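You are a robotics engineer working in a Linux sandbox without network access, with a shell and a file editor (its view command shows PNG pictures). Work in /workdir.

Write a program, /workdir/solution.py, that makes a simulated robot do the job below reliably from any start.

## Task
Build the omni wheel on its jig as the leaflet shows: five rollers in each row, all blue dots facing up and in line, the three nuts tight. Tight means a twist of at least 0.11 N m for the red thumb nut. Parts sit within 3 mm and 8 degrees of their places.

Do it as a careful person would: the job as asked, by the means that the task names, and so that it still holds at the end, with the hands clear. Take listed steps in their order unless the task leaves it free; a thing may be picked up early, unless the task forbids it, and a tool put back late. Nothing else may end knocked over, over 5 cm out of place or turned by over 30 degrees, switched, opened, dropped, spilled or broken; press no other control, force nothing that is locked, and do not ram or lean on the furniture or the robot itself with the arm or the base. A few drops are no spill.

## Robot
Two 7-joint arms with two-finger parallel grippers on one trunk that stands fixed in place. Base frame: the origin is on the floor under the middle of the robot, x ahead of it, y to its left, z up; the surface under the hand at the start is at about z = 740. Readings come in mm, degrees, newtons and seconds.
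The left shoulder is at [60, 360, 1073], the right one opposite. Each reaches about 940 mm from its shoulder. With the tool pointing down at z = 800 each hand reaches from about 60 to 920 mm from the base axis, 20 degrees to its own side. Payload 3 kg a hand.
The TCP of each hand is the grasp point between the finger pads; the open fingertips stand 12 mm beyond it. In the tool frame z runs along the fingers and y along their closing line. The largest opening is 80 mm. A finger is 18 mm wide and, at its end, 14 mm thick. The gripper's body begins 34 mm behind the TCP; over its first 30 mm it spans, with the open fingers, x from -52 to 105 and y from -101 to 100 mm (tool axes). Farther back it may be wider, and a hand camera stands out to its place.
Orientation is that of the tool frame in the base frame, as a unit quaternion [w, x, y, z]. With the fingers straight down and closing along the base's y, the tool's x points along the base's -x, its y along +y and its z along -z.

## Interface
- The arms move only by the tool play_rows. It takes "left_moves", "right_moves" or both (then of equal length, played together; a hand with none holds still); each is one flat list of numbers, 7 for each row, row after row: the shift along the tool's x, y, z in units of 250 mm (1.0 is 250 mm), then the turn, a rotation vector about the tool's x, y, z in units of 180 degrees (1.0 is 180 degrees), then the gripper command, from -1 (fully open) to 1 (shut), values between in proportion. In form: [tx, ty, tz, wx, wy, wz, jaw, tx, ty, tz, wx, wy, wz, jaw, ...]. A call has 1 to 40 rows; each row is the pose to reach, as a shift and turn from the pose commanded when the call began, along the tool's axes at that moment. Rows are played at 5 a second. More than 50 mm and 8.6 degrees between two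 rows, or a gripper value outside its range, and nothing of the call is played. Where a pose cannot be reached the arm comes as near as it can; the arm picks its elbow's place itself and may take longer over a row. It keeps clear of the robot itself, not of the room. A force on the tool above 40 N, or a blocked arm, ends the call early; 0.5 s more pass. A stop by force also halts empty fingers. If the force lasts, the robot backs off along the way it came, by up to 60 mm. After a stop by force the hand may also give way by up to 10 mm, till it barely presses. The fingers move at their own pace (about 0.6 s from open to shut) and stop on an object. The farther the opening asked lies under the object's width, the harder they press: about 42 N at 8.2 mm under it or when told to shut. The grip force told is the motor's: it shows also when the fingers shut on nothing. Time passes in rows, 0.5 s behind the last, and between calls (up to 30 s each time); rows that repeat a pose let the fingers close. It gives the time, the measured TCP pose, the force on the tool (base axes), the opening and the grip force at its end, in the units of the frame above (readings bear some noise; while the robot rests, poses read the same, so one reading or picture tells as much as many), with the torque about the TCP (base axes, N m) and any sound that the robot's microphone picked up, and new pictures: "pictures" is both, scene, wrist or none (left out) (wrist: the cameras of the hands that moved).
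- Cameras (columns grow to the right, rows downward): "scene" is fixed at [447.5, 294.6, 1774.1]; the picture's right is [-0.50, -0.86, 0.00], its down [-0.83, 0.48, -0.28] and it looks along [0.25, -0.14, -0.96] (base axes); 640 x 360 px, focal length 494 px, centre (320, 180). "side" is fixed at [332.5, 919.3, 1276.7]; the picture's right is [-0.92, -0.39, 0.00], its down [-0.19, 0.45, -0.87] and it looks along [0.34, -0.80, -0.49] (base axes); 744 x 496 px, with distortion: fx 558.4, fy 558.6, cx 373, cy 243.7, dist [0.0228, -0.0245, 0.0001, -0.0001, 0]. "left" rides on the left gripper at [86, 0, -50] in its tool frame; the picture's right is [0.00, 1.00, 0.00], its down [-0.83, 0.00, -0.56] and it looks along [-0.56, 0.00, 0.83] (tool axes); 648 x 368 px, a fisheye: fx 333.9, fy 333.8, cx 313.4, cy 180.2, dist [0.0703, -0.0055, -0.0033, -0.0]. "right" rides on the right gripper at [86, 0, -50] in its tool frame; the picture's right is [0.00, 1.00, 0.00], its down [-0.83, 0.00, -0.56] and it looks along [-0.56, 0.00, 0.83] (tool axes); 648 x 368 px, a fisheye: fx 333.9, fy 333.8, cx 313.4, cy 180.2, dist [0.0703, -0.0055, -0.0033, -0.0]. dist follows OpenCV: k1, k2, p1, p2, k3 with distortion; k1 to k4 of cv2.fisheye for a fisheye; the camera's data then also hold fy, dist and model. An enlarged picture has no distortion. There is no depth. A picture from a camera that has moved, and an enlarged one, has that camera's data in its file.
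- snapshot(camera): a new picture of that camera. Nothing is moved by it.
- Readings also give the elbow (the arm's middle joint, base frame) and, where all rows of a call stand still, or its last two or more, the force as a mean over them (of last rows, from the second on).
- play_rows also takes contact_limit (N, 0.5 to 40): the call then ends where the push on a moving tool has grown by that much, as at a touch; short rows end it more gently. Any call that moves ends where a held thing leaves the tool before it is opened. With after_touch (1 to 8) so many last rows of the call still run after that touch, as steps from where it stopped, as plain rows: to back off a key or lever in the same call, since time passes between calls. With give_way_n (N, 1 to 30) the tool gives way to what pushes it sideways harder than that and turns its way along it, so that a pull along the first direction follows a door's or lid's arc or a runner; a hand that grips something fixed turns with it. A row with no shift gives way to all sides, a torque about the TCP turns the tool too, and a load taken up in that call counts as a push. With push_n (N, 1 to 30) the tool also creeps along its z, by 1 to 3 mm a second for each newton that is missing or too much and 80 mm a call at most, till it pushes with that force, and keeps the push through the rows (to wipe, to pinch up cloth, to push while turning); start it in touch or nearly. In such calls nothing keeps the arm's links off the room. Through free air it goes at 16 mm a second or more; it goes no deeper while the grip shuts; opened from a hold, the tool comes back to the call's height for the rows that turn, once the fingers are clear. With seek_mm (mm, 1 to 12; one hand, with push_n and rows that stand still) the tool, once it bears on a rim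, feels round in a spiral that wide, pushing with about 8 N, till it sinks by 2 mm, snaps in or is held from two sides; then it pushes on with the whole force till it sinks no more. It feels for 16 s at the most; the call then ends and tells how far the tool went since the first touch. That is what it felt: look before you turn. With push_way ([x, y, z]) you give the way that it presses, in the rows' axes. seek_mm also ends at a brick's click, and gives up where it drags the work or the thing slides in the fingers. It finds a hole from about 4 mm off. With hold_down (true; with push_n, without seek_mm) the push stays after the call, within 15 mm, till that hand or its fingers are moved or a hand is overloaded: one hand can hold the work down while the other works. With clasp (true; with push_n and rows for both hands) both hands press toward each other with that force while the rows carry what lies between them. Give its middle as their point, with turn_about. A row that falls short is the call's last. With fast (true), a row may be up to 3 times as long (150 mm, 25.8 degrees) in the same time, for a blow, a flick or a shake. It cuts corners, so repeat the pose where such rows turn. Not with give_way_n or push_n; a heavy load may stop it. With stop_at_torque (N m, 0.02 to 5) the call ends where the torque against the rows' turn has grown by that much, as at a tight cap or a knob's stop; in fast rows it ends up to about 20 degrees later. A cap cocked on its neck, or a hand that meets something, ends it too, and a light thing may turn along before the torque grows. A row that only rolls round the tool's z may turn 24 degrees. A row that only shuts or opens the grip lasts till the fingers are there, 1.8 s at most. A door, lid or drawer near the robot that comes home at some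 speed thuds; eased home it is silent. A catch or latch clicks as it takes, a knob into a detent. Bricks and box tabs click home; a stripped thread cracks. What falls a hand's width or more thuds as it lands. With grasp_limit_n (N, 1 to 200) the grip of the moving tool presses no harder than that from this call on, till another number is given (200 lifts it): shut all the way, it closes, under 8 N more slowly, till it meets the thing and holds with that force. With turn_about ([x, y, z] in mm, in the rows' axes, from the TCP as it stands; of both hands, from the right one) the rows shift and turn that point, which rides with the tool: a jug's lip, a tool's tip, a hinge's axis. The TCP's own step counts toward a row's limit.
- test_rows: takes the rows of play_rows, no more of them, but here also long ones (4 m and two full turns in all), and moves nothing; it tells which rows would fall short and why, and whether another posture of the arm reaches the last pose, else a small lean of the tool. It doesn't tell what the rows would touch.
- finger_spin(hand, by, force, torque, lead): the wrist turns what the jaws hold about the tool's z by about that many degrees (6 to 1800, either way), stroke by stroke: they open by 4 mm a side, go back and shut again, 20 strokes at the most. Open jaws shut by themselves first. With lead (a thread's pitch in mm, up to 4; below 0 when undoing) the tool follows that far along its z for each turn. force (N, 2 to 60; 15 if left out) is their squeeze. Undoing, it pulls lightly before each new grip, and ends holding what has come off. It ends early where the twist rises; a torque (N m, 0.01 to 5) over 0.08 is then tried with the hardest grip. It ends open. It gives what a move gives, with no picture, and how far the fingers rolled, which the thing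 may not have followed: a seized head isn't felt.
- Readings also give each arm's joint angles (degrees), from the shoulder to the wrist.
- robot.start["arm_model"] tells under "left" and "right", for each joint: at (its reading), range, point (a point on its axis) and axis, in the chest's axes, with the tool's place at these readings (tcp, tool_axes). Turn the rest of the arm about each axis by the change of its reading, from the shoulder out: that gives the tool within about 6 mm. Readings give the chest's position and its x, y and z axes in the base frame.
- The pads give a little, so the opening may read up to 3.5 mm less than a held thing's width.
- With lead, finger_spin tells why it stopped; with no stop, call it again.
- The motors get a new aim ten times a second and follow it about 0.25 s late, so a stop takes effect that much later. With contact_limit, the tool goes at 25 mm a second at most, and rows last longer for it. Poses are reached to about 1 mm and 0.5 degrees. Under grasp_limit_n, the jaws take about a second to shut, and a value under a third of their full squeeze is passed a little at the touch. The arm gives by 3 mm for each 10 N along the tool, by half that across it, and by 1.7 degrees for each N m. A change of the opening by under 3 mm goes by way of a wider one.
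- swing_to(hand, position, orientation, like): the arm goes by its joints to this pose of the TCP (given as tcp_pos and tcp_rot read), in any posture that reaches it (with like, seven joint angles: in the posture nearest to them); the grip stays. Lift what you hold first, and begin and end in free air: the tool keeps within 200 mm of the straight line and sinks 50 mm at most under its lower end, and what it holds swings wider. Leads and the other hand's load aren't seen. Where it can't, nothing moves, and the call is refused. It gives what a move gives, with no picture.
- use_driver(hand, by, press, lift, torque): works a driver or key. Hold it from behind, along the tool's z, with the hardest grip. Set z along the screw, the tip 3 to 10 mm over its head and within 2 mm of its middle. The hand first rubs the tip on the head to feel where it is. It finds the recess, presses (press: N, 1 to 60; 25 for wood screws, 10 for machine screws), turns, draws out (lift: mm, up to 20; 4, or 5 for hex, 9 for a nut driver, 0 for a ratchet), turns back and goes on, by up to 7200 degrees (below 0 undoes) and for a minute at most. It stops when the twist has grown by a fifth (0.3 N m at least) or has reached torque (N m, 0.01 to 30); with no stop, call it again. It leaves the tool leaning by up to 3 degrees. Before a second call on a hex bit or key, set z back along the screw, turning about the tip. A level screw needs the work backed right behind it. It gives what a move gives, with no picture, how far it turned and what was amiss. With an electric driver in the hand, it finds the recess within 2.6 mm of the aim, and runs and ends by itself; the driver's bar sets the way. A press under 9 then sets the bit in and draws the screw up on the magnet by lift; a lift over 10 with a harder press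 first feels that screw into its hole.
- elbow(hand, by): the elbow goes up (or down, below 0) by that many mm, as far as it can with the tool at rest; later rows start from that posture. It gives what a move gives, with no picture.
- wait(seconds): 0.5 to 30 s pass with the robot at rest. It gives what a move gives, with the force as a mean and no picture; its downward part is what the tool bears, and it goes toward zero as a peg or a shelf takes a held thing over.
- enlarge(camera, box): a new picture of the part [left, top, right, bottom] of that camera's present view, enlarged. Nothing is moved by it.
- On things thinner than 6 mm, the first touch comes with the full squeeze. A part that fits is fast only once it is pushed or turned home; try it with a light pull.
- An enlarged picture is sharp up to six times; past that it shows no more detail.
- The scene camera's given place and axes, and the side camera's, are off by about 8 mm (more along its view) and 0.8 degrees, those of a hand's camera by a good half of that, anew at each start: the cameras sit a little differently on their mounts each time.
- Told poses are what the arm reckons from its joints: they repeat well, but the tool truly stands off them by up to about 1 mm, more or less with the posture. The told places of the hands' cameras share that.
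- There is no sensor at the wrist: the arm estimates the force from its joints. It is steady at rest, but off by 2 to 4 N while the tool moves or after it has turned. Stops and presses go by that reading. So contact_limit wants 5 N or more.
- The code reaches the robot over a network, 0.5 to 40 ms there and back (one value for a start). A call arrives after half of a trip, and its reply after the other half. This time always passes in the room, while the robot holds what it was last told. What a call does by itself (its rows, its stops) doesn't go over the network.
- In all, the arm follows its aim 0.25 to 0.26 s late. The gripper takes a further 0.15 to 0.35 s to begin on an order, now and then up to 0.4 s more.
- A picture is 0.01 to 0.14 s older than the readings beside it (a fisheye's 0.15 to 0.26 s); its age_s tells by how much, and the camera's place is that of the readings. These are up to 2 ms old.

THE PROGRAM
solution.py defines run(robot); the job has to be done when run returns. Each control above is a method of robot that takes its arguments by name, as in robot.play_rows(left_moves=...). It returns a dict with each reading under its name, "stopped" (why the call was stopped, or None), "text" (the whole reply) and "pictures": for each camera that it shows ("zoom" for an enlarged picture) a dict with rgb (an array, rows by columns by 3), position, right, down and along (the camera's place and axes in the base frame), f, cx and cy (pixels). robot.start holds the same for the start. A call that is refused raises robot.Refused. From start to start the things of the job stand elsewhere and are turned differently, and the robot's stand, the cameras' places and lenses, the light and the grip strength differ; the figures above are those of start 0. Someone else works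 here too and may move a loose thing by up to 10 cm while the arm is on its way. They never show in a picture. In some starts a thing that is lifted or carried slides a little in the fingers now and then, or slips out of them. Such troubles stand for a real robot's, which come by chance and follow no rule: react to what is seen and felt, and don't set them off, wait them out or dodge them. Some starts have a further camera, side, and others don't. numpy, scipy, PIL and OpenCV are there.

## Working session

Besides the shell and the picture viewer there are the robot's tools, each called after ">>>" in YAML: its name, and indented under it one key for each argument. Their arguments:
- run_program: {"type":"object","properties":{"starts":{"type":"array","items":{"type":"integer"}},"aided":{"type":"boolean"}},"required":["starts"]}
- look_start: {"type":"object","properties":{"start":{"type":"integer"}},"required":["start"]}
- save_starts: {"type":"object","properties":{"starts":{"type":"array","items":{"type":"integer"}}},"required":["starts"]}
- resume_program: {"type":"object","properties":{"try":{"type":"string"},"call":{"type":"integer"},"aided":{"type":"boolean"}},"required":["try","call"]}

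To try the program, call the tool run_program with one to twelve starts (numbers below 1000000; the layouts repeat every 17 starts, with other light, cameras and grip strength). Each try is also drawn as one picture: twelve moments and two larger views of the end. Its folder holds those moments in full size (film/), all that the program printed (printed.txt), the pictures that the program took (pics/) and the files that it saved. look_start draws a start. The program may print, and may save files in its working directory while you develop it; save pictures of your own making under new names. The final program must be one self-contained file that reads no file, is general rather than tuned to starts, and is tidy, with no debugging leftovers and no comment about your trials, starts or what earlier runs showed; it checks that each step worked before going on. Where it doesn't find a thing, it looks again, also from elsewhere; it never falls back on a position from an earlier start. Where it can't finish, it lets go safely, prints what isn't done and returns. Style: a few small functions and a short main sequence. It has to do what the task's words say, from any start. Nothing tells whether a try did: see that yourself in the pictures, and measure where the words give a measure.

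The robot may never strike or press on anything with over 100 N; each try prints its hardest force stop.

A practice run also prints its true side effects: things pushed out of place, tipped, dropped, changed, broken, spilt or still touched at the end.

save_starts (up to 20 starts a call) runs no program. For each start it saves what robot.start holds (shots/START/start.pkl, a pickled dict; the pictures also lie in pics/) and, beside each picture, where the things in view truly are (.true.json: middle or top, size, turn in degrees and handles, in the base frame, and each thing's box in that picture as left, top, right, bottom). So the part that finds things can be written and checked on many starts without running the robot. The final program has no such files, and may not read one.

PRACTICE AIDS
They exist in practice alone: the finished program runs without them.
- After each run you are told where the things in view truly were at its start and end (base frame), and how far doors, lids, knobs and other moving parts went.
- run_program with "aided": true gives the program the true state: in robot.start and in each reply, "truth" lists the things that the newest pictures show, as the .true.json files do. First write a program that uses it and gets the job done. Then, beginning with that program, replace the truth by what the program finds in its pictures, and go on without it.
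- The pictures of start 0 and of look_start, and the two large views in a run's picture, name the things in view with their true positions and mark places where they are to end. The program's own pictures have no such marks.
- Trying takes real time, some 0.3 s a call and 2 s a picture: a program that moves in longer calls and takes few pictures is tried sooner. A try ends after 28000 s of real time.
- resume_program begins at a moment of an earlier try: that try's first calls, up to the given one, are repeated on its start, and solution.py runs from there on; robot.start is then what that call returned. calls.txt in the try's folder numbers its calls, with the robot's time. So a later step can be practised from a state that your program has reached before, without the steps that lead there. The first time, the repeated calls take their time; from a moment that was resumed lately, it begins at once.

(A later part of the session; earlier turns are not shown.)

```bash
cd /workdir/dev; cat p4_task.py; cat dbg.py only_nuts.py torque_test.py stop_nuts.py
```

```text
# ---------------------------------------------------------------- finding the things

def grounded(bench, view, thing):
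    """The thing, slid along the line of sight onto the floor unless it clearly lies higher."""
    gap = bench.over_floor(corners(thing))
    if gap > 0.2 * norm(place(thing.pose) - place(view.camera)) / size(thing.part):
        return thing
    return Thing(thing.part, moved_to(thing.pose, view.at_height(place(thing.pose), thing.pose[2, 3] - gap)))


def scan(bench, hand, floor=TABLE_Z + BOARD[2]):
    """Adds what the hand's camera shows from where it is to the loose things."""
    wide = hand.look_round()
    for shape, parts in ((SIDE, (MIDDLE, SIDE)), (ROLLER, (ROLLER,)), (NUT, (NUT,))):
        for near in candidates(wide, shape, floor) if any(map(bench.missing, parts)) else []:
            sight = np.linspace(near, wide.at_height(near, near[2] + 30), 7)
            if bench.room(sight) < (2 if shape is NUT else 7):
                continue
            view = hand.look_at(near, size(shape) + 20)
            thing = recognise(view, shape, near, 12)
            if thing and thing.part in parts and bench.room(place(thing.pose)[None]) > 3:
                bench.loose.append(grounded(bench, view, thing))


def lookouts(bench):
    """(point, distance, twist) for views that cover the table: its middle first, then hidden and outer places."""
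    middle = [(-170, 330), (90, 330), (90, 100), (-170, 100), (-170, -100), (90, -100), (90, -330), (-170, -330)]
    outer = [(-170, -520), (90, -520), (210, -330), (-330, -330), (-330, 0), (-330, 330), (210, 330), (90, 520),
             (-170, 520)]
    views = [(x, y, 340, 0) for x, y in middle]
    views += [(60, y, 280, twist) for y, twist in product((-190, 0, 190), (-95, 95))]
    views += [(x, y, 340, 0) for x, y in outer] + [(x, y, 260, 40) for x, y in middle]
    return [(apply(bench.board, [x, y, 0]), distance, twist) for x, y, distance, twist in views]


def survey(bench, parts, first=()):
    """Looks over the table, from one place after another, till none of these parts is missing."""
    for point, distance, twist in [(point, 300, 0) for point in first] + lookouts(bench):
        if not any(map(bench.missing, parts)):
            break
        hand = min(bench.hands, key=lambda hand: norm(point - hand.shoulder) + 0.2 * norm(point - place(hand.aim)))
        hand.opening = 80
        travel(bench, hand, hand.viewpoint(point, distance, twist or -hand.bearing(point), 20))
        scan(bench, hand)


def measure_wheel(bench, view, hidden=()):
    """Corrects the hub's pose by the top plate's outline, if that shows well."""
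    wheel = bench.wheel()
    level = max(i for i, thing in enumerate(wheel) if thing.part in PLATES)
    part, on_hub = wheel[level].part, inv(bench.hub) @ wheel[level].pose
    view = view.behind(apply(thing.pose, 1.08 * thing.part.hull) for thing in wheel[level + 1:] + list(hidden))
    pose = fit(view, part, bench.jig @ on_hub, [2, 2, 1, 0.01, 0.01, 2])
    if likeness(view, part, pose) > 0.45:
        bench.hub = pose @ inv(on_hub)


def check_seat(bench, hand, seat):
    """Looks whether a seat is filled; gives how far its part stands over it."""
    part, goal = seat.part, bench.hub @ seat.pose
    view = hand.look_at(place(goal), size(part) + 14)
    poses = [fit(view, part, goal @ shift(z=z), [1, 1, 1, 0.5, 0.5, 1], (2, 1.2, 0.7, 0.5)) for z in (0, 3, 6)]
    pose = max(poses, key=lambda pose: likeness(view, part, pose))
    height = pose[2, 3] - goal[2, 3]
    seat.filled = likeness(view, part, pose) > 0.5 and apart(pose, goal) < 2.2 and (height < 2 or part is NUT)
    return height


def inspect(bench, hand, seats):
    """Looks at the wheel from above and notes which of these seats are filled."""
    middle = place(bench.hub @ shift(z=seats[0].pose[2, 3]))
    hand.opening = 80
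    travel(bench, hand, hand.viewpoint(middle, 190, pitch=8))
    for seat in seats:
        check_seat(bench, hand, seat)


# ---------------------------------------------------------------- handling

def pick(bench, thing, seats):
    """Picks a loose thing up, after a fresh look from just over it; gives the hand."""
    seen_from = None
    for _ in range(4):
        way = way_to_pick(bench, thing, seats)
        if way is None:
            raise Setback(f"there is no room to grip the {thing.part.name}")
        hand, grip, tool = way
        if seen_from is hand and is_at(hand, tool @ shift(z=-55)):
            break
        hand.opening = grip.width + 11
        travel(bench, hand, tool @ shift(z=-55))
        view = hand.look_at(place(thing.pose), size(thing.part) + 25)
        found = recognise(view, thing.part, place(thing.pose), 22)
        if found is None or found.part is not thing.part:
            bench.loose.remove(thing)
            bench.failed.append(tool)
            raise Setback(f"the {thing.part.name} is no longer there")
        thing.pose, seen_from = grounded(bench, view, found).pose, hand
    else:
        raise Setback(f"the {thing.part.name} doesn't lie still")
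    hand.opening = grip.width + 11
    over = tool @ shift(z=-32)
    hand.move(over)
    if hand.move(tool, 5, contact_limit=9):
        hand.settle(tool, 0.7)
    elif not close(hand.pose(), tool, 3.5, 3):
        bench.failed.append(tool)
        raise Setback(f"something is in the way at the {thing.part.name}")
    hand.set_fingers(0, grasp_limit_n=200 if thing.part in PLATES else 25)
    bench.loose.remove(thing)
    hand.grip, hand.load = grip, Thing(thing.part, inv(grip.pose))
    if not hand.holds():
        bench.failed.append(tool)
        raise Setback(f"the fingers missed the {thing.part.name}")
    if thing.part in PLATES:
        bench.posts.append((place(thing.pose), 31, -thing.part.thickness))
    if not hand.move(over, 12) or not hand.holds():
        raise Setback(f"the {thing.part.name} didn't come up")
    return hand


def let_go(hand):
    hand.set_fingers(min(hand.grip.width + 9, 80))
    hand.load = None
    hand.move(hand.aim @ shift(z=-55), 14)


def put_down(bench, hand):
    """Lays the held thing where either hand can take it afresh."""
    way = way_to_put_down(bench, hand)
    if way is None:
        raise Setback(f"there is no room for the {hand.load.part.name}")
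    tool, = way
    travel(bench, hand, shift(z=20) @ tool)
    hand.move(tool, 4, contact_limit=6)
    thing = Thing(hand.load.part, tool @ hand.load.pose)
    let_go(hand)
    view = hand.look_at(place(thing.pose), size(thing.part) + 25)
    found = recognise(view, thing.part, place(thing.pose), 22)
    if found:
        bench.loose.append(grounded(bench, view, found))


def measure_load(hand):
    """Sees how the held thing sits between the fingers."""
    part, tool = hand.load.part, hand.pose()
    view = hand.look_at(apply(tool, [20, 0, 5]), 65) if part in PLATES else hand.look_at(
        place(tool @ hand.load.pose), size(part) + 12)
    slack = {ROLLER: [3, 3, 3, 0.5, 0.01, 0.5], NUT: [3, 3, 3, 0.05, 1, 0.01]}.get(part, part.slack)
    best, best_pose = 0.0, None
    for tilt, z, x in product((0, -8, 8), (0, 3, -3, 6), (0, -3, 3)):
        pose = fit(view, part, tool @ shift(x, 0, z) @ turn(y=tilt) @ hand.load.pose, slack)
        merit = likeness(view, part, pose)
        if merit > best + 0.02:
            best, best_pose = merit, pose
        if best > 0.87:
            break
    if best < 0.6:
        raise Setback(f"the {part.name} doesn't sit in the fingers as it should")
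    hand.load.pose = inv(tool) @ best_pose


def line_up(bench, hand, seat, twin):
    """Brings the held part exactly over its seat; gives the tool pose that seats it."""
    measure_load(hand)
    held = hand.load.pose
    if seat.part is NUT and not close(held, inv(hand.grip.pose), 4, 7):
        raise Setback("the nut has slid in the fingers")
    if seat.part not in PLATES:
        view = hand.look_at(place(bench.hub @ shift(z=seat.pose[2, 3])), 72)
        measure_wheel(bench, view, [Thing(seat.part, hand.pose() @ held)])
        held = moved_to(inv(hand.grip.pose), place(held))
    goal = bench.hub @ seat.pose @ twin @ inv(held)
    if not hand.move(hand.aim @ inv(hand.pose()) @ shift(z=seat.entry) @ goal, 5, contact_limit=10):
        raise Setback(f"something is in the way of the {seat.part.name}")
    hand.settle(shift(z=seat.entry) @ goal, 0.35)
    return goal


def fit_part(bench, hand, seat, twin):
    """Carries the held part to its seat and lowers it in."""
    over = shift(z=47) @ bench.hub @ seat.pose @ twin @ hand.grip.pose
    travel(bench, hand, over)
    for _ in range(3):
        goal = line_up(bench, hand, seat, twin)
        hand.move(shift(z=goal[2, 3] + seat.release - hand.pose()[2, 3]) @ hand.aim,
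                  1.2 if seat.part is NUT else 2.5, contact_limit=9 if seat.part in PLATES else 7)
        if not hand.holds():
            raise Setback(f"the {seat.part.name} slipped out of the fingers")
        if hand.pose()[2, 3] - goal[2, 3] < seat.release + 3:
            return goal
        hand.move(over, 8)
    raise Setback(f"the {seat.part.name} doesn't go in")


def screw_down(bench, seat):
    """Spins a nut that stands on its stud, gripping it afresh each time, till it turns no further."""
    grip, point = NUT.grips[0], place(bench.hub @ seat.pose)
    hand = min(bench.hands, key=lambda hand: hand.posture(shift(*point) @ grip.pose)[0] + apart(hand.aim, bench.hub))
    facing = shift(*point) @ turn(z=hand.bearing(point)) @ grip.pose
    for _ in range(8):
        hand.opening = grip.width + 9
        travel(bench, hand, shift(z=40) @ facing)
        measure_wheel(bench, hand.look_at(place(bench.hub @ shift(z=seat.pose[2, 3])), 72))
        height = check_seat(bench, hand, seat)
        if not seat.filled:
            raise Setback("the nut has come off its stud")
        tool = moved_to(facing, place(bench.hub @ seat.pose @ shift(z=max(0.6, height)) @ grip.pose))
        hand.move(tool, 5, contact_limit=9)
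        hand.settle(tool, 0.35)
        seat.tight = hand.spin() and height < 1.5
        hand.move(shift(z=40) @ hand.aim, 14)
        if seat.tight:
            return
    raise Setback("the nut doesn't get tight")


def fill_a_seat(bench, seats):
    """Fetches the nearest part for these seats and fits it, or else lays it where it can be taken better."""
    part = seats[0].part
    behind = bench.board @ shift(60)
    things = sorted((thing for thing in bench.loose if thing.part is part), key=lambda t: apart(t.pose, behind))
    thing = next((thing for thing in things if way_to_pick(bench, thing, seats)), None)
    if thing is None:
        bench.loose = []
        raise Setback(f"no {part.name} is within reach")
    hand = pick(bench, thing, seats)
    way = cheapest(ways_to_fit(bench, hand, hand.grip, seats),
                   lambda seat, twin: turning(hand, bench.hub @ seat.pose @ twin @ hand.grip.pose))
    if way is None:
        put_down(bench, hand)
        return
    seat, twin = way
    fit_part(bench, hand, seat, twin)
    if part is NUT:
        hand.set_fingers(0, grasp_limit_n=200)
        hand.spin()
    let_go(hand)
    check_seat(bench, hand, seat)
    if not seat.filled:
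        raise Setback(f"the {part.name} doesn't sit right")


def active(bench):
    return max(bench.hands, key=lambda hand: apart(hand.aim, hand.home))


def recover(bench, seats):
    """After a setback: frees the hand, then sees what is on the wheel and where the rest lies."""
    hand = active(bench)
    here = np.r_[hand.aim[:2, 3], TABLE_Z]
    if hand.holds():
        put_down(bench, hand)
    elif hand.load:
        let_go(hand)
    if norm(here[:2] - bench.hub[:2, 3]) < 130:
        inspect(bench, hand, seats)
        scan(bench, hand, bench.hub[2, 3] + seats[0].pose[2, 3])
    survey(bench, [seats[0].part], [here])


def advance(bench, seats):
    """Does the next thing that a step needs; tells whether the step is done."""
    if active(bench).load:
        raise Setback("the hand isn't free")
    crowding = [thing for thing in bench.loose if thing.part is NUT and apart(thing.pose, bench.hub) < 122
                and len(bench.wheel()) == 1 and way_to_pick(bench, thing, [])]
    slack = [seat for seat in seats if seat.part is NUT and seat.filled and not seat.tight]
    empty = [seat for seat in seats if not seat.filled]
    if crowding:
        put_down(bench, pick(bench, crowding[0], []))
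    elif slack:
        screw_down(bench, slack[0])
    elif empty:
        fill_a_seat(bench, empty)
    else:
        inspect(bench, active(bench), seats)
        if not all(seat.filled for seat in seats):
            raise Setback(f"a {seats[0].part.name} has left its seat")
        return True
    return False


def do_step(bench, seats):
    """Fills the seats of one step and checks them all, with new tries after setbacks."""
    for _ in range(12 + 4 * len(seats)):
        try:
            if advance(bench, seats):
                return
        except Setback as setback:
            print(f"Trying again: {setback}.")
            with suppress(Setback):
                recover(bench, seats)
    raise Setback("too many tries have failed")


def get_ready(hands, seats):
    """Finds the hub, and makes both arms and their cameras agree on where it is."""
    for hand in hands:
        hand.swing(hand.home)
    first, rough = find_hub(hands)
    second, = (hand for hand in hands if hand is not first)
    sightings = {first: calibrate(first, rough)}
    first.swing(first.home)
    second.swing(second.viewpoint(place(rough), 300))
    sightings[second] = calibrate(second, sightings[first])
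    hub = moved_to(sightings[first], np.r_[sightings[first][:2, 3], TABLE_Z + BOARD[2] + JIG])
    for hand, sighting in sightings.items():
        hand.offset = shift(*place(hub) - place(sighting))
        hand.aim = hand.offset @ hand.aim
    return Bench(hands, hub, seats)


def run(robot):
    hands, steps = [Hand(robot, "right"), Hand(robot, "left")], wheel_steps()
    try:
        bench = get_ready(hands, sum(steps.values(), []))
        survey(bench, (ROLLER, MIDDLE, SIDE, NUT))
        for name in list(steps):
            do_step(bench, steps[name])
            del steps[name]
        print("The wheel is built.")
    except Setback as setback:
        print(f"Stopped: {setback}. Not done: {', '.join(steps)}.")
    for hand in hands:
        hand.swing(hand.home)


# ================= development hooks
import pickle as _pk, time as _tm, functools as _ft
np.set_printoptions(suppress=True,linewidth=200,precision=2)
_S=dict(t=0,n=0,r0=_tm.time())
_print=print
def _log(*a):
    with open('log.txt','a') as f: _print(f"[{_S['t']:.0f}|{_tm.time()-_S['r0']:.0f}]",*a,file=f)
class _Abort(Exception): pass
def print(*a):
    _print(f"[{_S['t']:.0f}]",*a,flush=True); _log(*a); _S['bad']=_S.get('bad',0)+1
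    if _S['bad']>8: raise _Abort()
_run=run
def run(robot):
    try: _run(robot)
    except _Abort: _print('aborted')
def _extra(r): return [l for l in r['text'].split('\n') if l.strip() and not l.startswith(('left_','right_','chest','t:','left joints','right joints','stops so far','truth'))]
def _wrap(name,after=None,before=None,owner=None):
    f=getattr(owner,name) if owner else globals()[name]
    @_ft.wraps(f)
    def g(*a,**k):
        if before: before(*a,**k)
        r=f(*a,**k)
        if after: after(r,*a,**k)
        return r
    if owner: setattr(owner,name,g)
    else: globals()[name]=g
def _P(p): return np.r_[place(p),heading(p[:3,1])-90,angle_between(p[:3,2],[0,0,1])].round(1)
def _aplay(r,h,poses,**k):
    _S['t']=h.reading['t']; e=_extra(h.reading)
    if _S['t']>2200: raise _Abort()
    if not r or e: _log('  play',h.name,r,'miss',to_numbers(inv(poses[-1])@h.pose()),'F',h.reading[h.name+'_force'],'w',h.width(),[x.replace('the force on the tool changed by as much as was asked; the commanded pose now lies on the row','').replace("'s line, as far along as the tool got",'contact')[:160] for x in e])
_wrap('play',_aplay,owner=Hand)
def _aview(v,h,pic):
    _S['n']+=1; pic['id']=_S['n']
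    cv2.imwrite(f"v{_S['n']:03d}.png",pic['rgb'][:,:,::-1])
    _pk.dump(dict(pic={k:x for k,x in pic.items() if k!='rgb'},camera=v.camera,tool=h.pose(),w=h.width(),hand=h.name),open(f"v{_S['n']:03d}.pkl",'wb'))
_wrap('view',_aview,owner=Hand)
def _note(view,**k):
    with open('notes.pkl','ab') as f: _pk.dump(dict(id=view.picture['id'],**k),f)
def _arec(r,view,part,near,radius):
    _note(view,kind='rec',part=part.name,near=near,radius=radius,found=r and (r.part.name,r.pose))
    _log('   rec v%d'%view.picture['id'],part.name,near.round(0),'->',*((r.part.name,_P(r.pose),round(likeness(view,r.part,r.pose),2)) if r else [None]))
_wrap('recognise',_arec)
_wrap('calibrate',lambda r,h,hub:_log('CAL',h.name,to_numbers(h.mount),_P(r)))
def _asurvey(r,b,*a,**k): _log('SURVEY missing',[b.missing(p) for p in (ROLLER,MIDDLE,SIDE,NUT)],'n',len(b.loose))
_wrap('survey',_asurvey)
def _apick(h,b,t,s): _log('PICKED',t.part.name,h.name,'grip',t.part.grips.index(h.grip),'w',h.width(),_P(h.aim),'J',h.reading[h.name+'_joint angles'])
_wrap('pick',_apick,lambda b,t,s:_log('PICK',t.part.name,_P(t.pose)))
_wrap('put_down',lambda r,b,h:_log('PUT',_P(h.aim)))
_wrap('measure_load',lambda r,h:_log('  load',_last(),to_numbers(h.grip.pose@h.load.pose)))
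_wrap('measure_wheel',lambda r,b,v,*a:_log('  wheel',_last(),to_numbers(inv(b.jig)@b.hub)[[0,1,2,5]]))
_wrap('line_up',lambda g,b,h,s,t:_log('  lined',to_numbers(inv(g)@h.pose())))
_wrap('fit_part',lambda g,b,h,s,t:_log('FITTED',s.part.name,b.seats.index(s),h.name,'twist',round(h.twist(h.aim)),to_numbers(inv(g)@h.pose()),'F',h.reading[h.name+'_force']))
def _alike(r,v,part,pose): _S['like']=(round(float(r),2),v,part,pose)
_wrap('likeness',_alike)
def _last():
    l,v,part,pose=_S['like']; _note(v,kind='fit',part=part.name,found=(part.name,pose)); return 'v%d %.2f'%(v.picture['id'],l)
_wrap('check_seat',lambda e,b,h,s:_log('  SEAT',b.seats.index(s),s.filled,_last(),to_numbers(inv(b.hub@s.pose)@_S['like'][3])))
def _aswing(r,h,p):
    t=_S['t']; _S['t']=h.reading['t']; _log('  swing',h.name,'%.1fs'%(_S['t']-t),to_numbers(inv(p)@h.pose()),h.reading[h.name+'_joint angles'],[x[:100] for x in _extra(h.reading)])
_wrap('swing',_aswing,owner=Hand)
def _bspin(h,**k): _S['pre']=h.pose()
def _aspin(r,h,**k):
    _S['t']=h.reading['t']; _log('SPIN',h.name,k,'moved',to_numbers(inv(_S['pre'])@h.pose()),'w',h.width(),'F',h.reading[h.name+'_force'],r,[x.replace('stopped: the twist at the wrist rose to the torque asked for','TW') for x in _extra(h.reading)])
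_wrap('spin',_aspin,_bspin,owner=Hand)
def _state(b,name):
    _pk.dump(dict(hub=b.hub,board=b.board,posts=b.posts,filled=[s.filled for s in b.seats],loose=[(t.part.name,t.pose) for t in b.loose],t=_S['t'],
      hands={h.name:dict(offset=h.offset,mount=h.mount,eye=h.eye,aim=h.aim,opening=h.opening,shoulder=h.shoulder,lens={k:(x if k!='rgb' else np.zeros((368,648,0))) for k,x in h.lens.items()},load=h.load and (h.load.part.name,h.load.pose,h.load.part.grips.index(h.grip))) for h in b.hands}),open(name+'.state','wb'))
_wrap('do_step',None,lambda b,s:(_state(b,'step%d'%b.seats.index(s[0])),_log('STEP',s[0].part.name)))
_ws=wheel_steps
def wheel_steps():
    return {k:v for k,v in _ws().items() if 'rollers' not in k}
_ds=do_step
def do_step(b,s):
    _ds(b,s)
    if s[0].part is not NUT: return
    seat=s[1]; grip=NUT.grips[0]; h=active(b); point=place(b.hub@seat.pose)
    facing=shift(*point)@turn(z=h.bearing(point))@grip.pose
    def yaw():
        r=h.robot.snapshot(camera=h.name); T=r['truth']; T=T['things'] if isinstance(T,dict) and 'things' in T else T
        if isinstance(T,dict): T=sum([x['things'] if isinstance(x,dict) else x for x in T.values()],[])
        return [(t['name'][:8],t['centre'],t.get('yaw')) for t in T if 'roller' not in t['name'] and 'middle' not in t['name'] and norm(np.array(t['centre'])-point)<25]
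    for tq in (0,0.12,0.2,0.25,0.3,0.4,0.55):
        if tq:
            tool=shift(z=.6)@facing; h.move(tool,5,contact_limit=9); h.settle(tool,.35)
            h.reading=h.robot.finger_spin(hand=h.name,by=200,force=20,torque=tq,lead=.8); h.aim=h.pose(); h.opening=h.width()
            _log('TQ',tq,_extra(h.reading)); h.move(shift(z=40)@h.aim,14)
        h.opening=22; travel(b,h,shift(z=40)@facing); _log('YAW',yaw())
_ws=wheel_steps
_ds=do_step
def do_step(b,s):
    if s[0].part is NUT: raise Setback('stop before the nuts')
    return _ds(b,s)
```

```bash
cd /workdir; ls runs | tail -20; ls runs/012_start5 | grep -v '^v[0-9]' ; grep -n -E "STEP|SPIN|SEAT 1[2-4]" runs/012_start5/log.txt | cut -c1-420 | head -50
```

```text
006_start3
006_start5
006_start6
006_start7
006_start9
007_start0
008_start0
009_start0
010_start0
010_start11
010_start3
010_start5
011_start0
011_start11
011_start3
011_start7
012_start0
012_start11
012_start3
012_start5
calls.txt
film
film.png
log.txt
notes.pkl
pics
printed.txt
solution.py
step0.state
step11.state
step12.state
step5.state
step6.state
46:[81|110] STEP roller
95:[220|270] STEP middle plate
104:[249|306] STEP roller
154:[399|548] STEP side plate
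164:[426|607] STEP nut
174:[520|930] SPIN left {} moved [  0.11  -0.5    1.4    0.18   0.3  150.59] w 22.9 F [-2.0, 1.5, -0.7] False ['fingers rolled: 1050.0', 'strokes: 7']
175:[522|935]   SEAT 13 True v105 0.98 [ 0.03  0.89  2.75  0.29  0.14 -0.29]
177:[530|945]   SEAT 13 True v107 0.99 [ 0.04  0.11  2.19 -0.18 -0.33 -0.26]
178:[599|1254] SPIN left {} moved [  -0.61    1.3     1.     -0.52   -0.74 -150.02] w 23.2 F [-1.3, -1.7, -1.1] False ['fingers rolled: 1110.0', 'strokes: 7']
180:[608|1264]   SEAT 13 True v109 0.91 [-0.16 -0.11 -0.11 -0.34 -0.17 -0.23]
181:[677|1542] SPIN left {} moved [-0.61  1.51 -3.31 -0.09  0.02 56.39] w 22.3 F [-0.1, -1.1, -2.6] False ['fingers rolled: 658.0', 'strokes: 7', 'TW']
183:[681|1549]   SEAT 13 True v111 0.92 [-0.19 -0.02  0.02 -0.01 -0.35 -0.15]
184:[720|1696] SPIN left {} moved [-1.37  0.84 -1.49  0.34  0.05 62.16] w 22.6 F [0.4, -4.3, -3.0] False ['fingers rolled: 242.0', 'strokes: 4', 'TW']
186:[724|1705]   SEAT 13 True v113 0.91 [ 0.   -0.2  -0.27 -0.07 -0.3  -0.1 ]
187:[749|1796] SPIN left {} moved [-1.66  0.54 -0.6   0.28 -0.43 67.06] w 23.2 F [0.6, -0.3, 1.0] False ['fingers rolled: 127.0', 'strokes: 3', 'TW']
189:[754|1804]   SEAT 13 True v115 0.91 [-0.04 -0.1  -0.26  0.05 -0.35  0.01]
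190:[810|2016] SPIN left {} moved [ -1.03   0.62   0.    -0.15   0.63 109.52] w 22.6 F [-0.2, -1.7, -3.4] False ['fingers rolled: 350.0', 'strokes: 7', 'TW']
192:[815|2023]   SEAT 13 True v117 0.90 [-0.21  0.06  0.07 -0.18 -0.16 -0.18]
193:[892|2279] SPIN left {} moved [ -0.4    1.88  -2.79   0.28   0.09 -20.73] w 22.6 F [-1.0, 2.3, 0.4] False ['fingers rolled: 699.0', 'strokes: 8', 'TW']
195:[895|2287]   SEAT 13 True v119 0.91 [-0.27  0.14  0.18 -0.13 -0.25 -0.17]
196:[959|2504] SPIN left {} moved [  -0.53    1.84   -2.7     0.93   -0.83 -150.23] w 23.2 F [-0.9, -1.2, -1.3] False ['fingers rolled: 930.0', 'strokes: 6']
198:[967|2513]   SEAT 13 True v121 0.90 [-0.13  0.06 -0.1  -0.04 -0.34 -0.04]
199:[1016|2662] SPIN left {} moved [-0.91  1.02 -1.09 -0.03  0.44 72.69] w 22.6 F [2.3, -1.9, -2.9] False ['fingers rolled: 430.0', 'strokes: 6', 'TW']
201:[1020|2668]   SEAT 12 False v122 0.03 [ 0.98  0.79  6.58 -0.01 -0.   -0.03]
202:[1020|2670]   SEAT 13 True v123 0.91 [-0.1   0.22 -0.83 -0.53 -0.55  0.32]
203:[1020|2671]   SEAT 14 False v124 0.00 [ 0.4   0.85 -0.18 -0.01 -0.01  0.01]
206:[1024|2678]   SEAT 13 True v127 0.92 [-0.35  0.15  0.05  0.05 -0.28 -0.17]
207:[1044|2744] SPIN left {} moved [-0.86  1.1  -0.69  0.49  0.33 30.06] w 22.9 F [-0.8, 0.9, -0.4] True ['fingers rolled: 86.0', 'strokes: 3', 'TW']
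224:[1157|2997] SPIN right {} moved [  0.41  -0.12   1.3   -0.67   0.4  120.8 ] w 22.0 F [-4.6, 1.6, 0.9] False ['fingers rolled: 1020.0', 'strokes: 7']
225:[1160|3001]   SEAT 14 True v141 0.95 [ 0.03 -0.42  1.61 -0.39 -0.06  0.05]
227:[1165|3007]   SEAT 14 True v143 1.00 [-0.03  0.25  2.14  0.2  -0.33  0.17]
228:[1234|3241] SPIN right {} moved [  0.15  -0.49   1.7   -0.07   0.   121.04] w 22.6 F [-5.1, 1.5, 2.2] False ['fingers rolled: 1020.0', 'strokes: 7']
230:[1240|3250]   SEAT 14 True v145 0.92 [ 0.05  0.41 -0.22 -0.04 -0.45  0.12]
231:[1281|3396] SPIN right {} moved [ -0.14   0.49   0.5   -0.07   0.1  -22.9 ] w 22.6 F [0.2, -0.5, -1.9] False ['fingers rolled: 214.0', 'strokes: 5', 'TW']
233:[1284|3401]   SEAT 14 True v147 0.91 [-0.07  0.26 -0.31  0.12 -0.25 -0.15]
234:[1316|3489] SPIN right {} moved [ 0.3   0.72 -0.2   0.07 -0.44 83.2 ] w 22.9 F [-1.4, 0.1, 1.4] True ['fingers rolled: 82.0', 'strokes: 4', 'TW']
243:[1410|3774] SPIN left {} moved [  -1.36   -0.09    1.69    0.17   -1.29 -149.47] w 22.0 F [0.5, -1.2, 1.1] False ['fingers rolled: 1110.0', 'strokes: 7']
244:[1413|3778]   SEAT 12 True v151 0.95 [0.14 0.89 2.5  0.3  0.19 0.2 ]
246:[1420|3786]   SEAT 12 True v153 0.97 [-0.   -0.23  2.02 -0.49 -0.2  -0.04]
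247:[1488|4039] SPIN left {} moved [  -0.56    1.39    0.71    0.96    0.08 -149.61] w 22.3 F [-2.6, -2.9, -2.4] False ['fingers rolled: 1110.0', 'strokes: 7']
249:[1497|4049]   SEAT 12 True v155 0.93 [-0.32  0.    0.1  -0.13 -0.26  0.03]
250:[1547|4223] SPIN left {} moved [ -0.17   1.27  -1.     0.07   0.18 162.82] w 22.6 F [0.8, -2.3, -1.5] False ['fingers rolled: 519.0', 'strokes: 5', 'TW']
252:[1554|4233]   SEAT 12 True v157 0.93 [-0.12 -0.17 -0.2  -0.18 -0.29 -0.04]
253:[1618|4475] SPIN left {} moved [  0.44   0.55  -0.2   -0.03   0.21 121.6 ] w 22.6 F [2.0, -1.3, -0.3] False ['fingers rolled: 658.0', 'strokes: 7', 'TW']
255:[1624|4483]   SEAT 12 True v159 0.93 [-0.32 -0.08  0.1  -0.36 -0.16 -0.17]
256:[1709|4794] SPIN left {} moved [-1.12  0.66 -1.3  -0.41  1.12 35.48] w 22.6 F [-1.0, -1.0, -0.7] False ['fingers rolled: 811.0', 'strokes: 9', 'TW']
258:[1712|4801]   SEAT 12 True v161 0.93 [-0.28  0.08  0.07 -0.19 -0.24 -0.05]
259:[1745|4931] SPIN left {} moved [ -0.91   1.01  -0.21  -0.61   0.26 131.06] w 22.3 F [-2.3, 0.3, -2.1] False ['fingers rolled: 371.0', 'strokes: 4', 'TW']
261:[1752|4941]   SEAT 12 True v163 0.92 [-0.22 -0.11 -0.11 -0.16 -0.35  0.02]
262:[1790|5087] SPIN left {} moved [ -0.9    1.02  -0.8   -0.    -0.06 130.38] w 22.0 F [0.7, -0.7, 0.2] False ['fingers rolled: 371.0', 'strokes: 4', 'TW']
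```

```bash
cd /workdir; cat dev/load.py dev/show.py dev/t_plan.py dev/t_why.py; head -30 runs/012_start5/calls.txt | cut -c1-200
```

```text
for _f in ('p1_vision','p2_hand','p3_plan','p4_task'): exec(compile(open(f'/workdir/dev/{_f}.py').read(),_f,'exec'))
import pickle,json,glob,sys,time,types
np.set_printoptions(suppress=True,linewidth=200,precision=2)
PART={p.name:p for p in (HUB,MIDDLE,SIDE,ROLLER,NUT)}
def truth(s):
    T={}
    for f in glob.glob(f'/workdir/shots/{s%17}/pics/*.true.json'):
        for t in json.load(open(f))['things']: T[(t['name'],tuple(t['centre']))]=t
    return list(T.values())
def lv(run,i):
    d=pickle.load(open(f'/workdir/runs/{run}/v{i:03d}.pkl','rb')); p=dict(d['pic'],rgb=cv2.imread(f'/workdir/runs/{run}/v{i:03d}.png')[:,:,::-1])
    v=View(p,d['camera']).behind(apply(d['tool'],h) for h in finger_hulls(d['w'])); v.tool=d['tool']; v.w=d['w']; return v
def notes(run):
    out=[]
    with open(f'/workdir/runs/{run}/notes.pkl','rb') as f:
        while True:
            try: out.append(pickle.load(f))
            except EOFError: return out
def draw(v,items,k=1):
    im=cv2.resize(np.ascontiguousarray(v.picture['rgb'][:,:,::-1]),None,fx=k,fy=k,interpolation=cv2.INTER_CUBIC)
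    for part,pose in items:
        P=apply(pose,outline(v,part,pose))[:,0]
        for u,s in zip(v.project(P),v.sees(P)):
            if np.all(np.abs(u)<5000): cv2.circle(im,tuple(int(x) for x in np.round(((u+.5)*k-.5)*16)),18,(0,255,0) if s else (255,0,255),-1,cv2.LINE_AA,4)
    return im
def sheet(ims,name='/tmp/a.png',cols=4,size=400):
    T=[]
    for im in ims:
        k=size/max(im.shape[:2]); im=cv2.resize(im,None,fx=k,fy=k,interpolation=cv2.INTER_AREA); t=np.zeros((size,size,3),np.uint8); t[:im.shape[0],:im.shape[1]]=im[:size,:size]; T.append(t)
    cols=min(cols,len(T)); T+=[T[0]*0]*(-len(T)%cols)
    cv2.imwrite(name,np.vstack([np.hstack(T[i:i+cols]) for i in range(0,len(T),cols)]))
def P5(p): return np.r_[place(p),heading(p[:3,1])-90,angle_between(p[:3,2],[0,0,1])].round(1)
exec(open('/workdir/dev/load.py').read())
size_=int(sys.argv[1]); ims=[]
for a in sys.argv[2:]:
    if 'start' in a: run=a; N=notes(run); continue
    i=int(a); v=lv(run,i); it=[(PART[n['found'][0]],n['found'][1]) for n in N if n['id']==i and n.get('found')]
    im=draw(v,it); cv2.putText(im,run.split('start')[1]+':'+a,(5,30),0,1,(0,255,255),2); ims.append(im)
sheet(ims,size=size_,cols=max(1,1600//size_))
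exec(open('/workdir/dev/load.py').read())
# dry run of the planner on the true layouts
for s in map(int,sys.argv[1:]) if sys.argv[1:] else range(17):
    t0=time.time()
    robot=types.SimpleNamespace(start=pickle.load(open(f'/workdir/shots/{s}/start.pkl','rb')))
    hands=[Hand(robot,'right'),Hand(robot,'left')]; steps=wheel_steps(); T=truth(s)
    for h in hands: h.aim=h.home
    c=[t for t in T if 'hub' in t['name']][0]['centre']
    b=Bench(hands,shift(c[0]+1,c[1],778.6),sum(steps.values(),[]))
    for t in T:
        c=t['centre']
        if 'roller' in t['name']: b.loose.append(Thing(ROLLER,shift(*c)@turn(z=t['yaw']-90)))
        if 'nut' in t['name']: b.loose.append(Thing(NUT,shift(*c)@(shift(z=.6) if t['tilt']==0 else shift(z=.3)@turn(z=t['yaw']+90)@turn(y=90))))
        if 'middle' in t['name']: b.loose.append(Thing(MIDDLE,shift(*c[:2],785.5)))
        if 'side' in t['name']: b.loose.append(Thing(SIDE,shift(c[0]-1,c[1],771)))
    out=[]; rows=0
    def take(th,seats):
        global rows
        hand,grip,tool=way_to_pick(b,th,seats); r=b.risk(tool,grip.width+11,th); lean=angle_between(tool[:3,2],[0,0,-1])
        rows+=len(route(b,hand,tool@shift(z=-55),48))
        b.loose.remove(th); hand.grip=grip; hand.load=Thing(th.part,inv(grip.pose)); hand.aim=tool@shift(z=-32)
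        if th.part in PLATES: b.posts.append((place(th.pose),31,-th.part.thickness))
        tag=hand.name[0].upper()+th.part.name[0]+(f'g{th.part.grips.index(grip)}' if grip.drawback else '')+(f'/{lean:.0f}' if lean>1 else '')+(f'!{r:.0f}' if r>3 else '')
        way=cheapest(ways_to_fit(b,hand,grip,seats),lambda seat,twin:turning(hand,b.hub@seat.pose@twin@grip.pose))
        if way is None:
            g,=way_to_put_down(b,hand); p=g@inv(grip.pose); tag+=f'({th.pose[0,3]:.0f},{th.pose[1,3]:.0f})>({p[0,3]:.0f},{p[1,3]:.0f})'
            if th.part is NUT: p=shift(*p[:2,3],745.6)
            b.loose.append(Thing(th.part,p)); g=shift(z=40)@g
        else: g=shift(z=47)@b.hub@way[0].pose@way[1]@grip.pose
        R=route(b,hand,g,28); rows+=len(R)
        if max(hand.posture(p)[0] for p in R)>714: tag+='[far]'
        if min(hand.side*hand.twist(p) for p in R)<-112: tag+='[twist]'
        if way: way[0].filled=True
        hand.aim=g; hand.load=None; out.append(tag)
    for th in [t for t in b.loose if t.part is NUT and apart(t.pose,b.hub)<122]:
        if way_to_pick(b,th,[]): take(th,[])
        else: out.append('NOWAY-nut')
    for name,seats in steps.items():
        for _ in range(12):
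            op=[x for x in seats if not x.filled]
            if not op: break
            ths=sorted((t for t in b.loose if t.part is op[0].part),key=lambda t:apart(t.pose,b.hub@shift(60)))
            th=next((t for t in ths if way_to_pick(b,t,op)),None)
            if th is None: out.append('STUCK'+str([P5(t.pose) for t in ths])); break
            take(th,op)
    print(s,' '.join(out),'rows',rows,'%.0fs'%(time.time()-t0))
import sys
X,Y=map(float,sys.argv[2:4]); sys.argv=sys.argv[:2]
exec(open('/workdir/dev/t_plan.py').read().split('    out=[]; rows=0')[0])
th=min(b.loose,key=lambda t:norm(t.pose[:2,3]-[X,Y])); L=[]
for hand,grip,twin in product(hands,th.part.grips,th.part.twins):
    tool=th.pose@twin@grip.pose
    if tool[2,2]>-.7: continue
    st,bend=hand.posture(tool)
    if st>716 or not -100<hand.side*hand.twist(tool)<190: continue
    loc=gripper_points(grip.width+11); P=apply(tool,loc); g=b.room(P,th); f=b.over_floor(P)
    L.append((min(g,f),hand,grip,tool,st,bend,g,f,loc,P))
for m,hand,grip,tool,st,bend,g,f,loc,P in sorted(L,key=lambda l:-l[0])[:8]:
    i=np.argmin([b.room(p[None],th) for p in P]); j=np.argmin([b.over_floor(p[None]) for p in P])
    print(hand.name,th.part.grips.index(grip),P5(tool),'tw %.0f st %.0f bend %.0f/%.0f gap %.1f floor %.1f'%(hand.twist(tool),st,bend,hand.posture(tool@shift(z=-55))[1],g,f),loc[i],loc[j])
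1 2.3 s swing_to
2 4.2 s swing_to
3 7.5 s swing_to
4 7.5 s snapshot
5 8.2 s enlarge
6 8.3 s enlarge
7 8.4 s enlarge
8 11.7 s play_rows
9 11.7 s enlarge
10 14.4 s play_rows
11 14.4 s enlarge
12 17.6 s play_rows
13 17.7 s enlarge
14 19.9 s play_rows
15 19.9 s enlarge
16 23.2 s play_rows
17 23.2 s enlarge
18 26.1 s play_rows
19 26.2 s enlarge
20 27.5 s play_rows
21 30.6 s swing_to
22 34.1 s swing_to
23 37.9 s play_rows
24 37.9 s enlarge
25 40.8 s play_rows
26 40.8 s enlarge
27 44.1 s play_rows
28 44.1 s enlarge
29 46.4 s play_rows
30 46.4 s enlarge
```

```bash
cd /workdir; cat runs/012_start5/printed.txt | tail -40 | cut -c1-300; grep -n finger_spin runs/012_start5/calls.txt | head -40; grep -h -E "SPIN" runs/011_*/log.txt | cut -c1-300 | head -40
```

```text
[1017] Trying again: the nut doesn't get tight.
[1049] Trying again: the nut is no longer there.
[1864] Trying again: the nut doesn't get tight.
[2174] Trying again: the nut doesn't get tight.
aborted
328:328 519.8 s finger_spin
340:340 599.0 s finger_spin
351:351 677.1 s finger_spin
362:362 720.0 s finger_spin
373:373 749.4 s finger_spin
384:384 809.6 s finger_spin
395:395 891.9 s finger_spin
401:401 958.8 s finger_spin
410:410 1015.8 s finger_spin
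423:423 1044.1 s finger_spin
461:461 1157.4 s finger_spin
474:474 1234.3 s finger_spin
483:483 1280.8 s finger_spin
494:494 1315.8 s finger_spin
515:515 1410.2 s finger_spin
525:525 1488.5 s finger_spin
536:536 1547.4 s finger_spin
545:545 1617.9 s finger_spin
555:555 1708.6 s finger_spin
561:561 1745.2 s finger_spin
572:572 1789.5 s finger_spin
583:583 1820.6 s finger_spin
594:594 1863.0 s finger_spin
610:610 1907.2 s finger_spin
616:616 1945.5 s finger_spin
627:627 1988.5 s finger_spin
634:634 2025.5 s finger_spin
642:642 2053.0 s finger_spin
653:653 2094.6 s finger_spin
659:659 2131.4 s finger_spin
670:670 2172.5 s finger_spin
681:681 2211.4 s finger_spin
[229|377] SPIN left {'by': 360, 'force': 20} moved [   0.9    -0.13    0.6     0.18   -0.02 -179.64] w 21.9 F [2.9, -1.7, -3.4] stopped: None ['fingers rolled: 360.0', 'strokes: 3']
[310|576] SPIN left {'by': 1800, 'force': 20, 'torque': 0.17} moved [   2.37   -1.09    0.69    0.75    0.13 -139.62] w 21.9 F [3.1, -0.6, -2.4] stopped: None ['fingers rolled: 1120.0', 'strokes: 7']
[399|818] SPIN left {'by': 1800, 'force': 20, 'torque': 0.17} moved [  0.09  -1.2   -0.6    0.25  -0.47 102.49] w 21.6 F [3.9, -1.6, -2.1] stopped: the twist at the wrist rose to the torque asked for ['fingers rolled: 995.0', 'strokes: 8', 'stopped: the twist at the wrist rose to the torque asked fo
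[196|286] SPIN left {'by': 360, 'force': 20} moved [  0.66   0.54   0.1   -0.22  -0.13 179.86] w 22.8 F [-0.8, 2.6, 2.3] stopped: None ['fingers rolled: 360.0', 'strokes: 3']
[272|470] SPIN left {'by': 1800, 'force': 20, 'torque': 0.17} moved [  -1.07   -0.11    1.4     0.22    0.2  -139.41] w 22.5 F [-0.3, 2.8, 2.8] stopped: None ['fingers rolled: 1120.0', 'strokes: 7']
[335|624] SPIN left {'by': 1800, 'force': 20, 'torque': 0.17} moved [ -1.02   1.69   0.81   0.2    0.19 150.36] w 23.2 F [-1.8, 1.8, 2.3] stopped: the twist at the wrist rose to the torque asked for ['fingers rolled: 687.0', 'strokes: 6', 'stopped: the twist at the wrist rose to the torque asked for
[396|746] SPIN right {'by': 360, 'force': 20} moved [ 0.66  0.46 -0.    0.17 -0.2   0.11] w 23.0 F [0.8, -1.0, -1.2] stopped: None ['fingers rolled: 360.0', 'strokes: 4']
[478|949] SPIN left {'by': 1800, 'force': 20, 'torque': 0.17} moved [  -0.69    0.82    1.9    -0.74   -0.53 -139.36] w 22.0 F [-3.1, 3.6, 1.5] stopped: None ['fingers rolled: 1120.0', 'strokes: 7']
[553|1170] SPIN left {'by': 1800, 'force': 20, 'torque': 0.17} moved [-1.1   0.49  1.2  -0.24  0.21 66.84] w 21.8 F [-0.5, 1.9, 0.2] stopped: the twist at the wrist rose to the torque asked for ['fingers rolled: 785.0', 'strokes: 7', 'stopped: the twist at the wrist rose to the torque asked for']
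[690|1448] SPIN right {'by': 360, 'force': 20} moved [ 0.01 -0.23  1.3   0.11  0.03  0.  ] w 22.0 F [0.1, 0.2, -1.0] stopped: None ['fingers rolled: 360.0', 'strokes: 4']
[767|1654] SPIN left {'by': 1800, 'force': 20, 'torque': 0.17} moved [  -1.17   -0.28    1.2     0.18   -0.13 -149.73] w 22.5 F [0.0, 2.0, 2.5] stopped: None ['fingers rolled: 1110.0', 'strokes: 7']
[842|1875] SPIN left {'by': 1800, 'force': 20, 'torque': 0.17} moved [-0.83  0.56  0.    0.17  0.2  59.25] w 23.2 F [-1.4, 1.0, 2.2] stopped: the twist at the wrist rose to the torque asked for ['fingers rolled: 834.0', 'strokes: 7', 'stopped: the twist at the wrist rose to the torque asked for']
[239|360] SPIN left {'by': 360, 'force': 20} moved [   0.91    0.17    0.5    -0.39   -0.08 -179.64] w 22.1 F [-0.2, -0.8, 1.7] stopped: None ['fingers rolled: 360.0', 'strokes: 3']
[317|532] SPIN left {'by': 1800, 'force': 20, 'torque': 0.17} moved [   1.52   -0.08    2.7    -0.06   -0.94 -149.26] w 22.1 F [-0.4, -0.8, -0.7] stopped: None ['fingers rolled: 1110.0', 'strokes: 7']
[411|752] SPIN left {'by': 1800, 'force': 20, 'torque': 0.17} moved [  1.97  -0.31   0.4   -0.53   0.3  109.24] w 22.9 F [1.1, -1.0, 1.9] stopped: the twist at the wrist rose to the torque asked for ['fingers rolled: 1070.0', 'strokes: 9', 'stopped: the twist at the wrist rose to the torque asked fo
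[465|866] SPIN right {'by': 360, 'force': 20} moved [ 1.56 -0.13  0.6   0.12  0.3   0.51] w 23.0 F [1.4, 0.7, 0.4] stopped: None ['fingers rolled: 360.0', 'strokes: 4']
[544|1036] SPIN left {'by': 1800, 'force': 20, 'torque': 0.17} moved [   1.35    0.23    3.     -0.12   -1.04 -149.1 ] w 23.0 F [-0.2, 0.1, -0.5] stopped: None ['fingers rolled: 1110.0', 'strokes: 7']
[614|1246] SPIN left {'by': 1800, 'force': 20, 'torque': 0.17} moved [ 2.1   0.85  0.8   0.06  0.37 92.88] w 22.9 F [-1.1, -0.5, 1.8] stopped: the twist at the wrist rose to the torque asked for ['fingers rolled: 805.0', 'strokes: 7', 'stopped: the twist at the wrist rose to the torque asked for']
[235|361] SPIN right {'by': 360, 'force': 20} moved [ 0.35 -0.21  1.5  -0.15  0.06 -0.  ] w 22.0 F [-0.1, -0.2, -0.7] stopped: None ['fingers rolled: 360.0', 'strokes: 4']
[314|527] SPIN left {'by': 1800, 'force': 20, 'torque': 0.17} moved [   0.13   -0.4     3.      0.3    -1.08 -139.42] w 23.1 F [-1.3, 2.0, 0.4] stopped: None ['fingers rolled: 1120.0', 'strokes: 7']
[383|736] SPIN left {'by': 1800, 'force': 20, 'torque': 0.17} moved [  -1.73   -1.57    0.31   -0.65   -0.74 -140.35] w 41.6 F [-4.4, 0.2, 0.6] stopped: the twist at the wrist rose to the torque asked for ['fingers rolled: 712.0', 'strokes: 6', 'stopped: the twist at the wrist rose to the torque ask
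[437|869] SPIN right {'by': 360, 'force': 20} moved [-0.1   0.17  0.5  -0.28  0.16 -0.  ] w 22.0 F [0.7, -0.6, 1.1] stopped: None ['fingers rolled: 360.0', 'strokes: 4']
[519|1059] SPIN left {'by': 1800, 'force': 20, 'torque': 0.17} moved [  -1.63   -0.48    3.      0.52   -0.95 -138.9 ] w 22.4 F [-1.5, 1.6, -0.1] stopped: None ['fingers rolled: 1120.0', 'strokes: 7']
[583|1255] SPIN left {'by': 1800, 'force': 20, 'torque': 0.17} moved [ -2.     0.49   2.     0.     0.18 151.64] w 23.1 F [-1.7, 1.3, -0.5] stopped: the twist at the wrist rose to the torque asked for ['fingers rolled: 741.0', 'strokes: 6', 'stopped: the twist at the wrist rose to the torque asked f
[639|1383] SPIN right {'by': 360, 'force': 20} moved [-0.18 -0.09  1.3  -0.45  0.36 -0.  ] w 22.0 F [-1.6, 1.6, -1.9] stopped: None ['fingers rolled: 360.0', 'strokes: 4']
[720|1606] SPIN left {'by': 1800, 'force': 20, 'torque': 0.17} moved [  -1.39   -0.95    2.61    0.19    0.24 -149.88] w 23.1 F [-1.7, 1.4, -0.8] stopped: None ['fingers rolled: 1110.0', 'strokes: 7']
[796|1836] SPIN left {'by': 1800, 'force': 20, 'torque': 0.17} moved [ -1.3   -0.1    0.8    0.14  -0.02 112.72] w 23.1 F [-2.5, 0.0, 1.9] stopped: the twist at the wrist rose to the torque asked for ['fingers rolled: 889.0', 'strokes: 7', 'stopped: the twist at the wrist rose to the torque asked fo
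```

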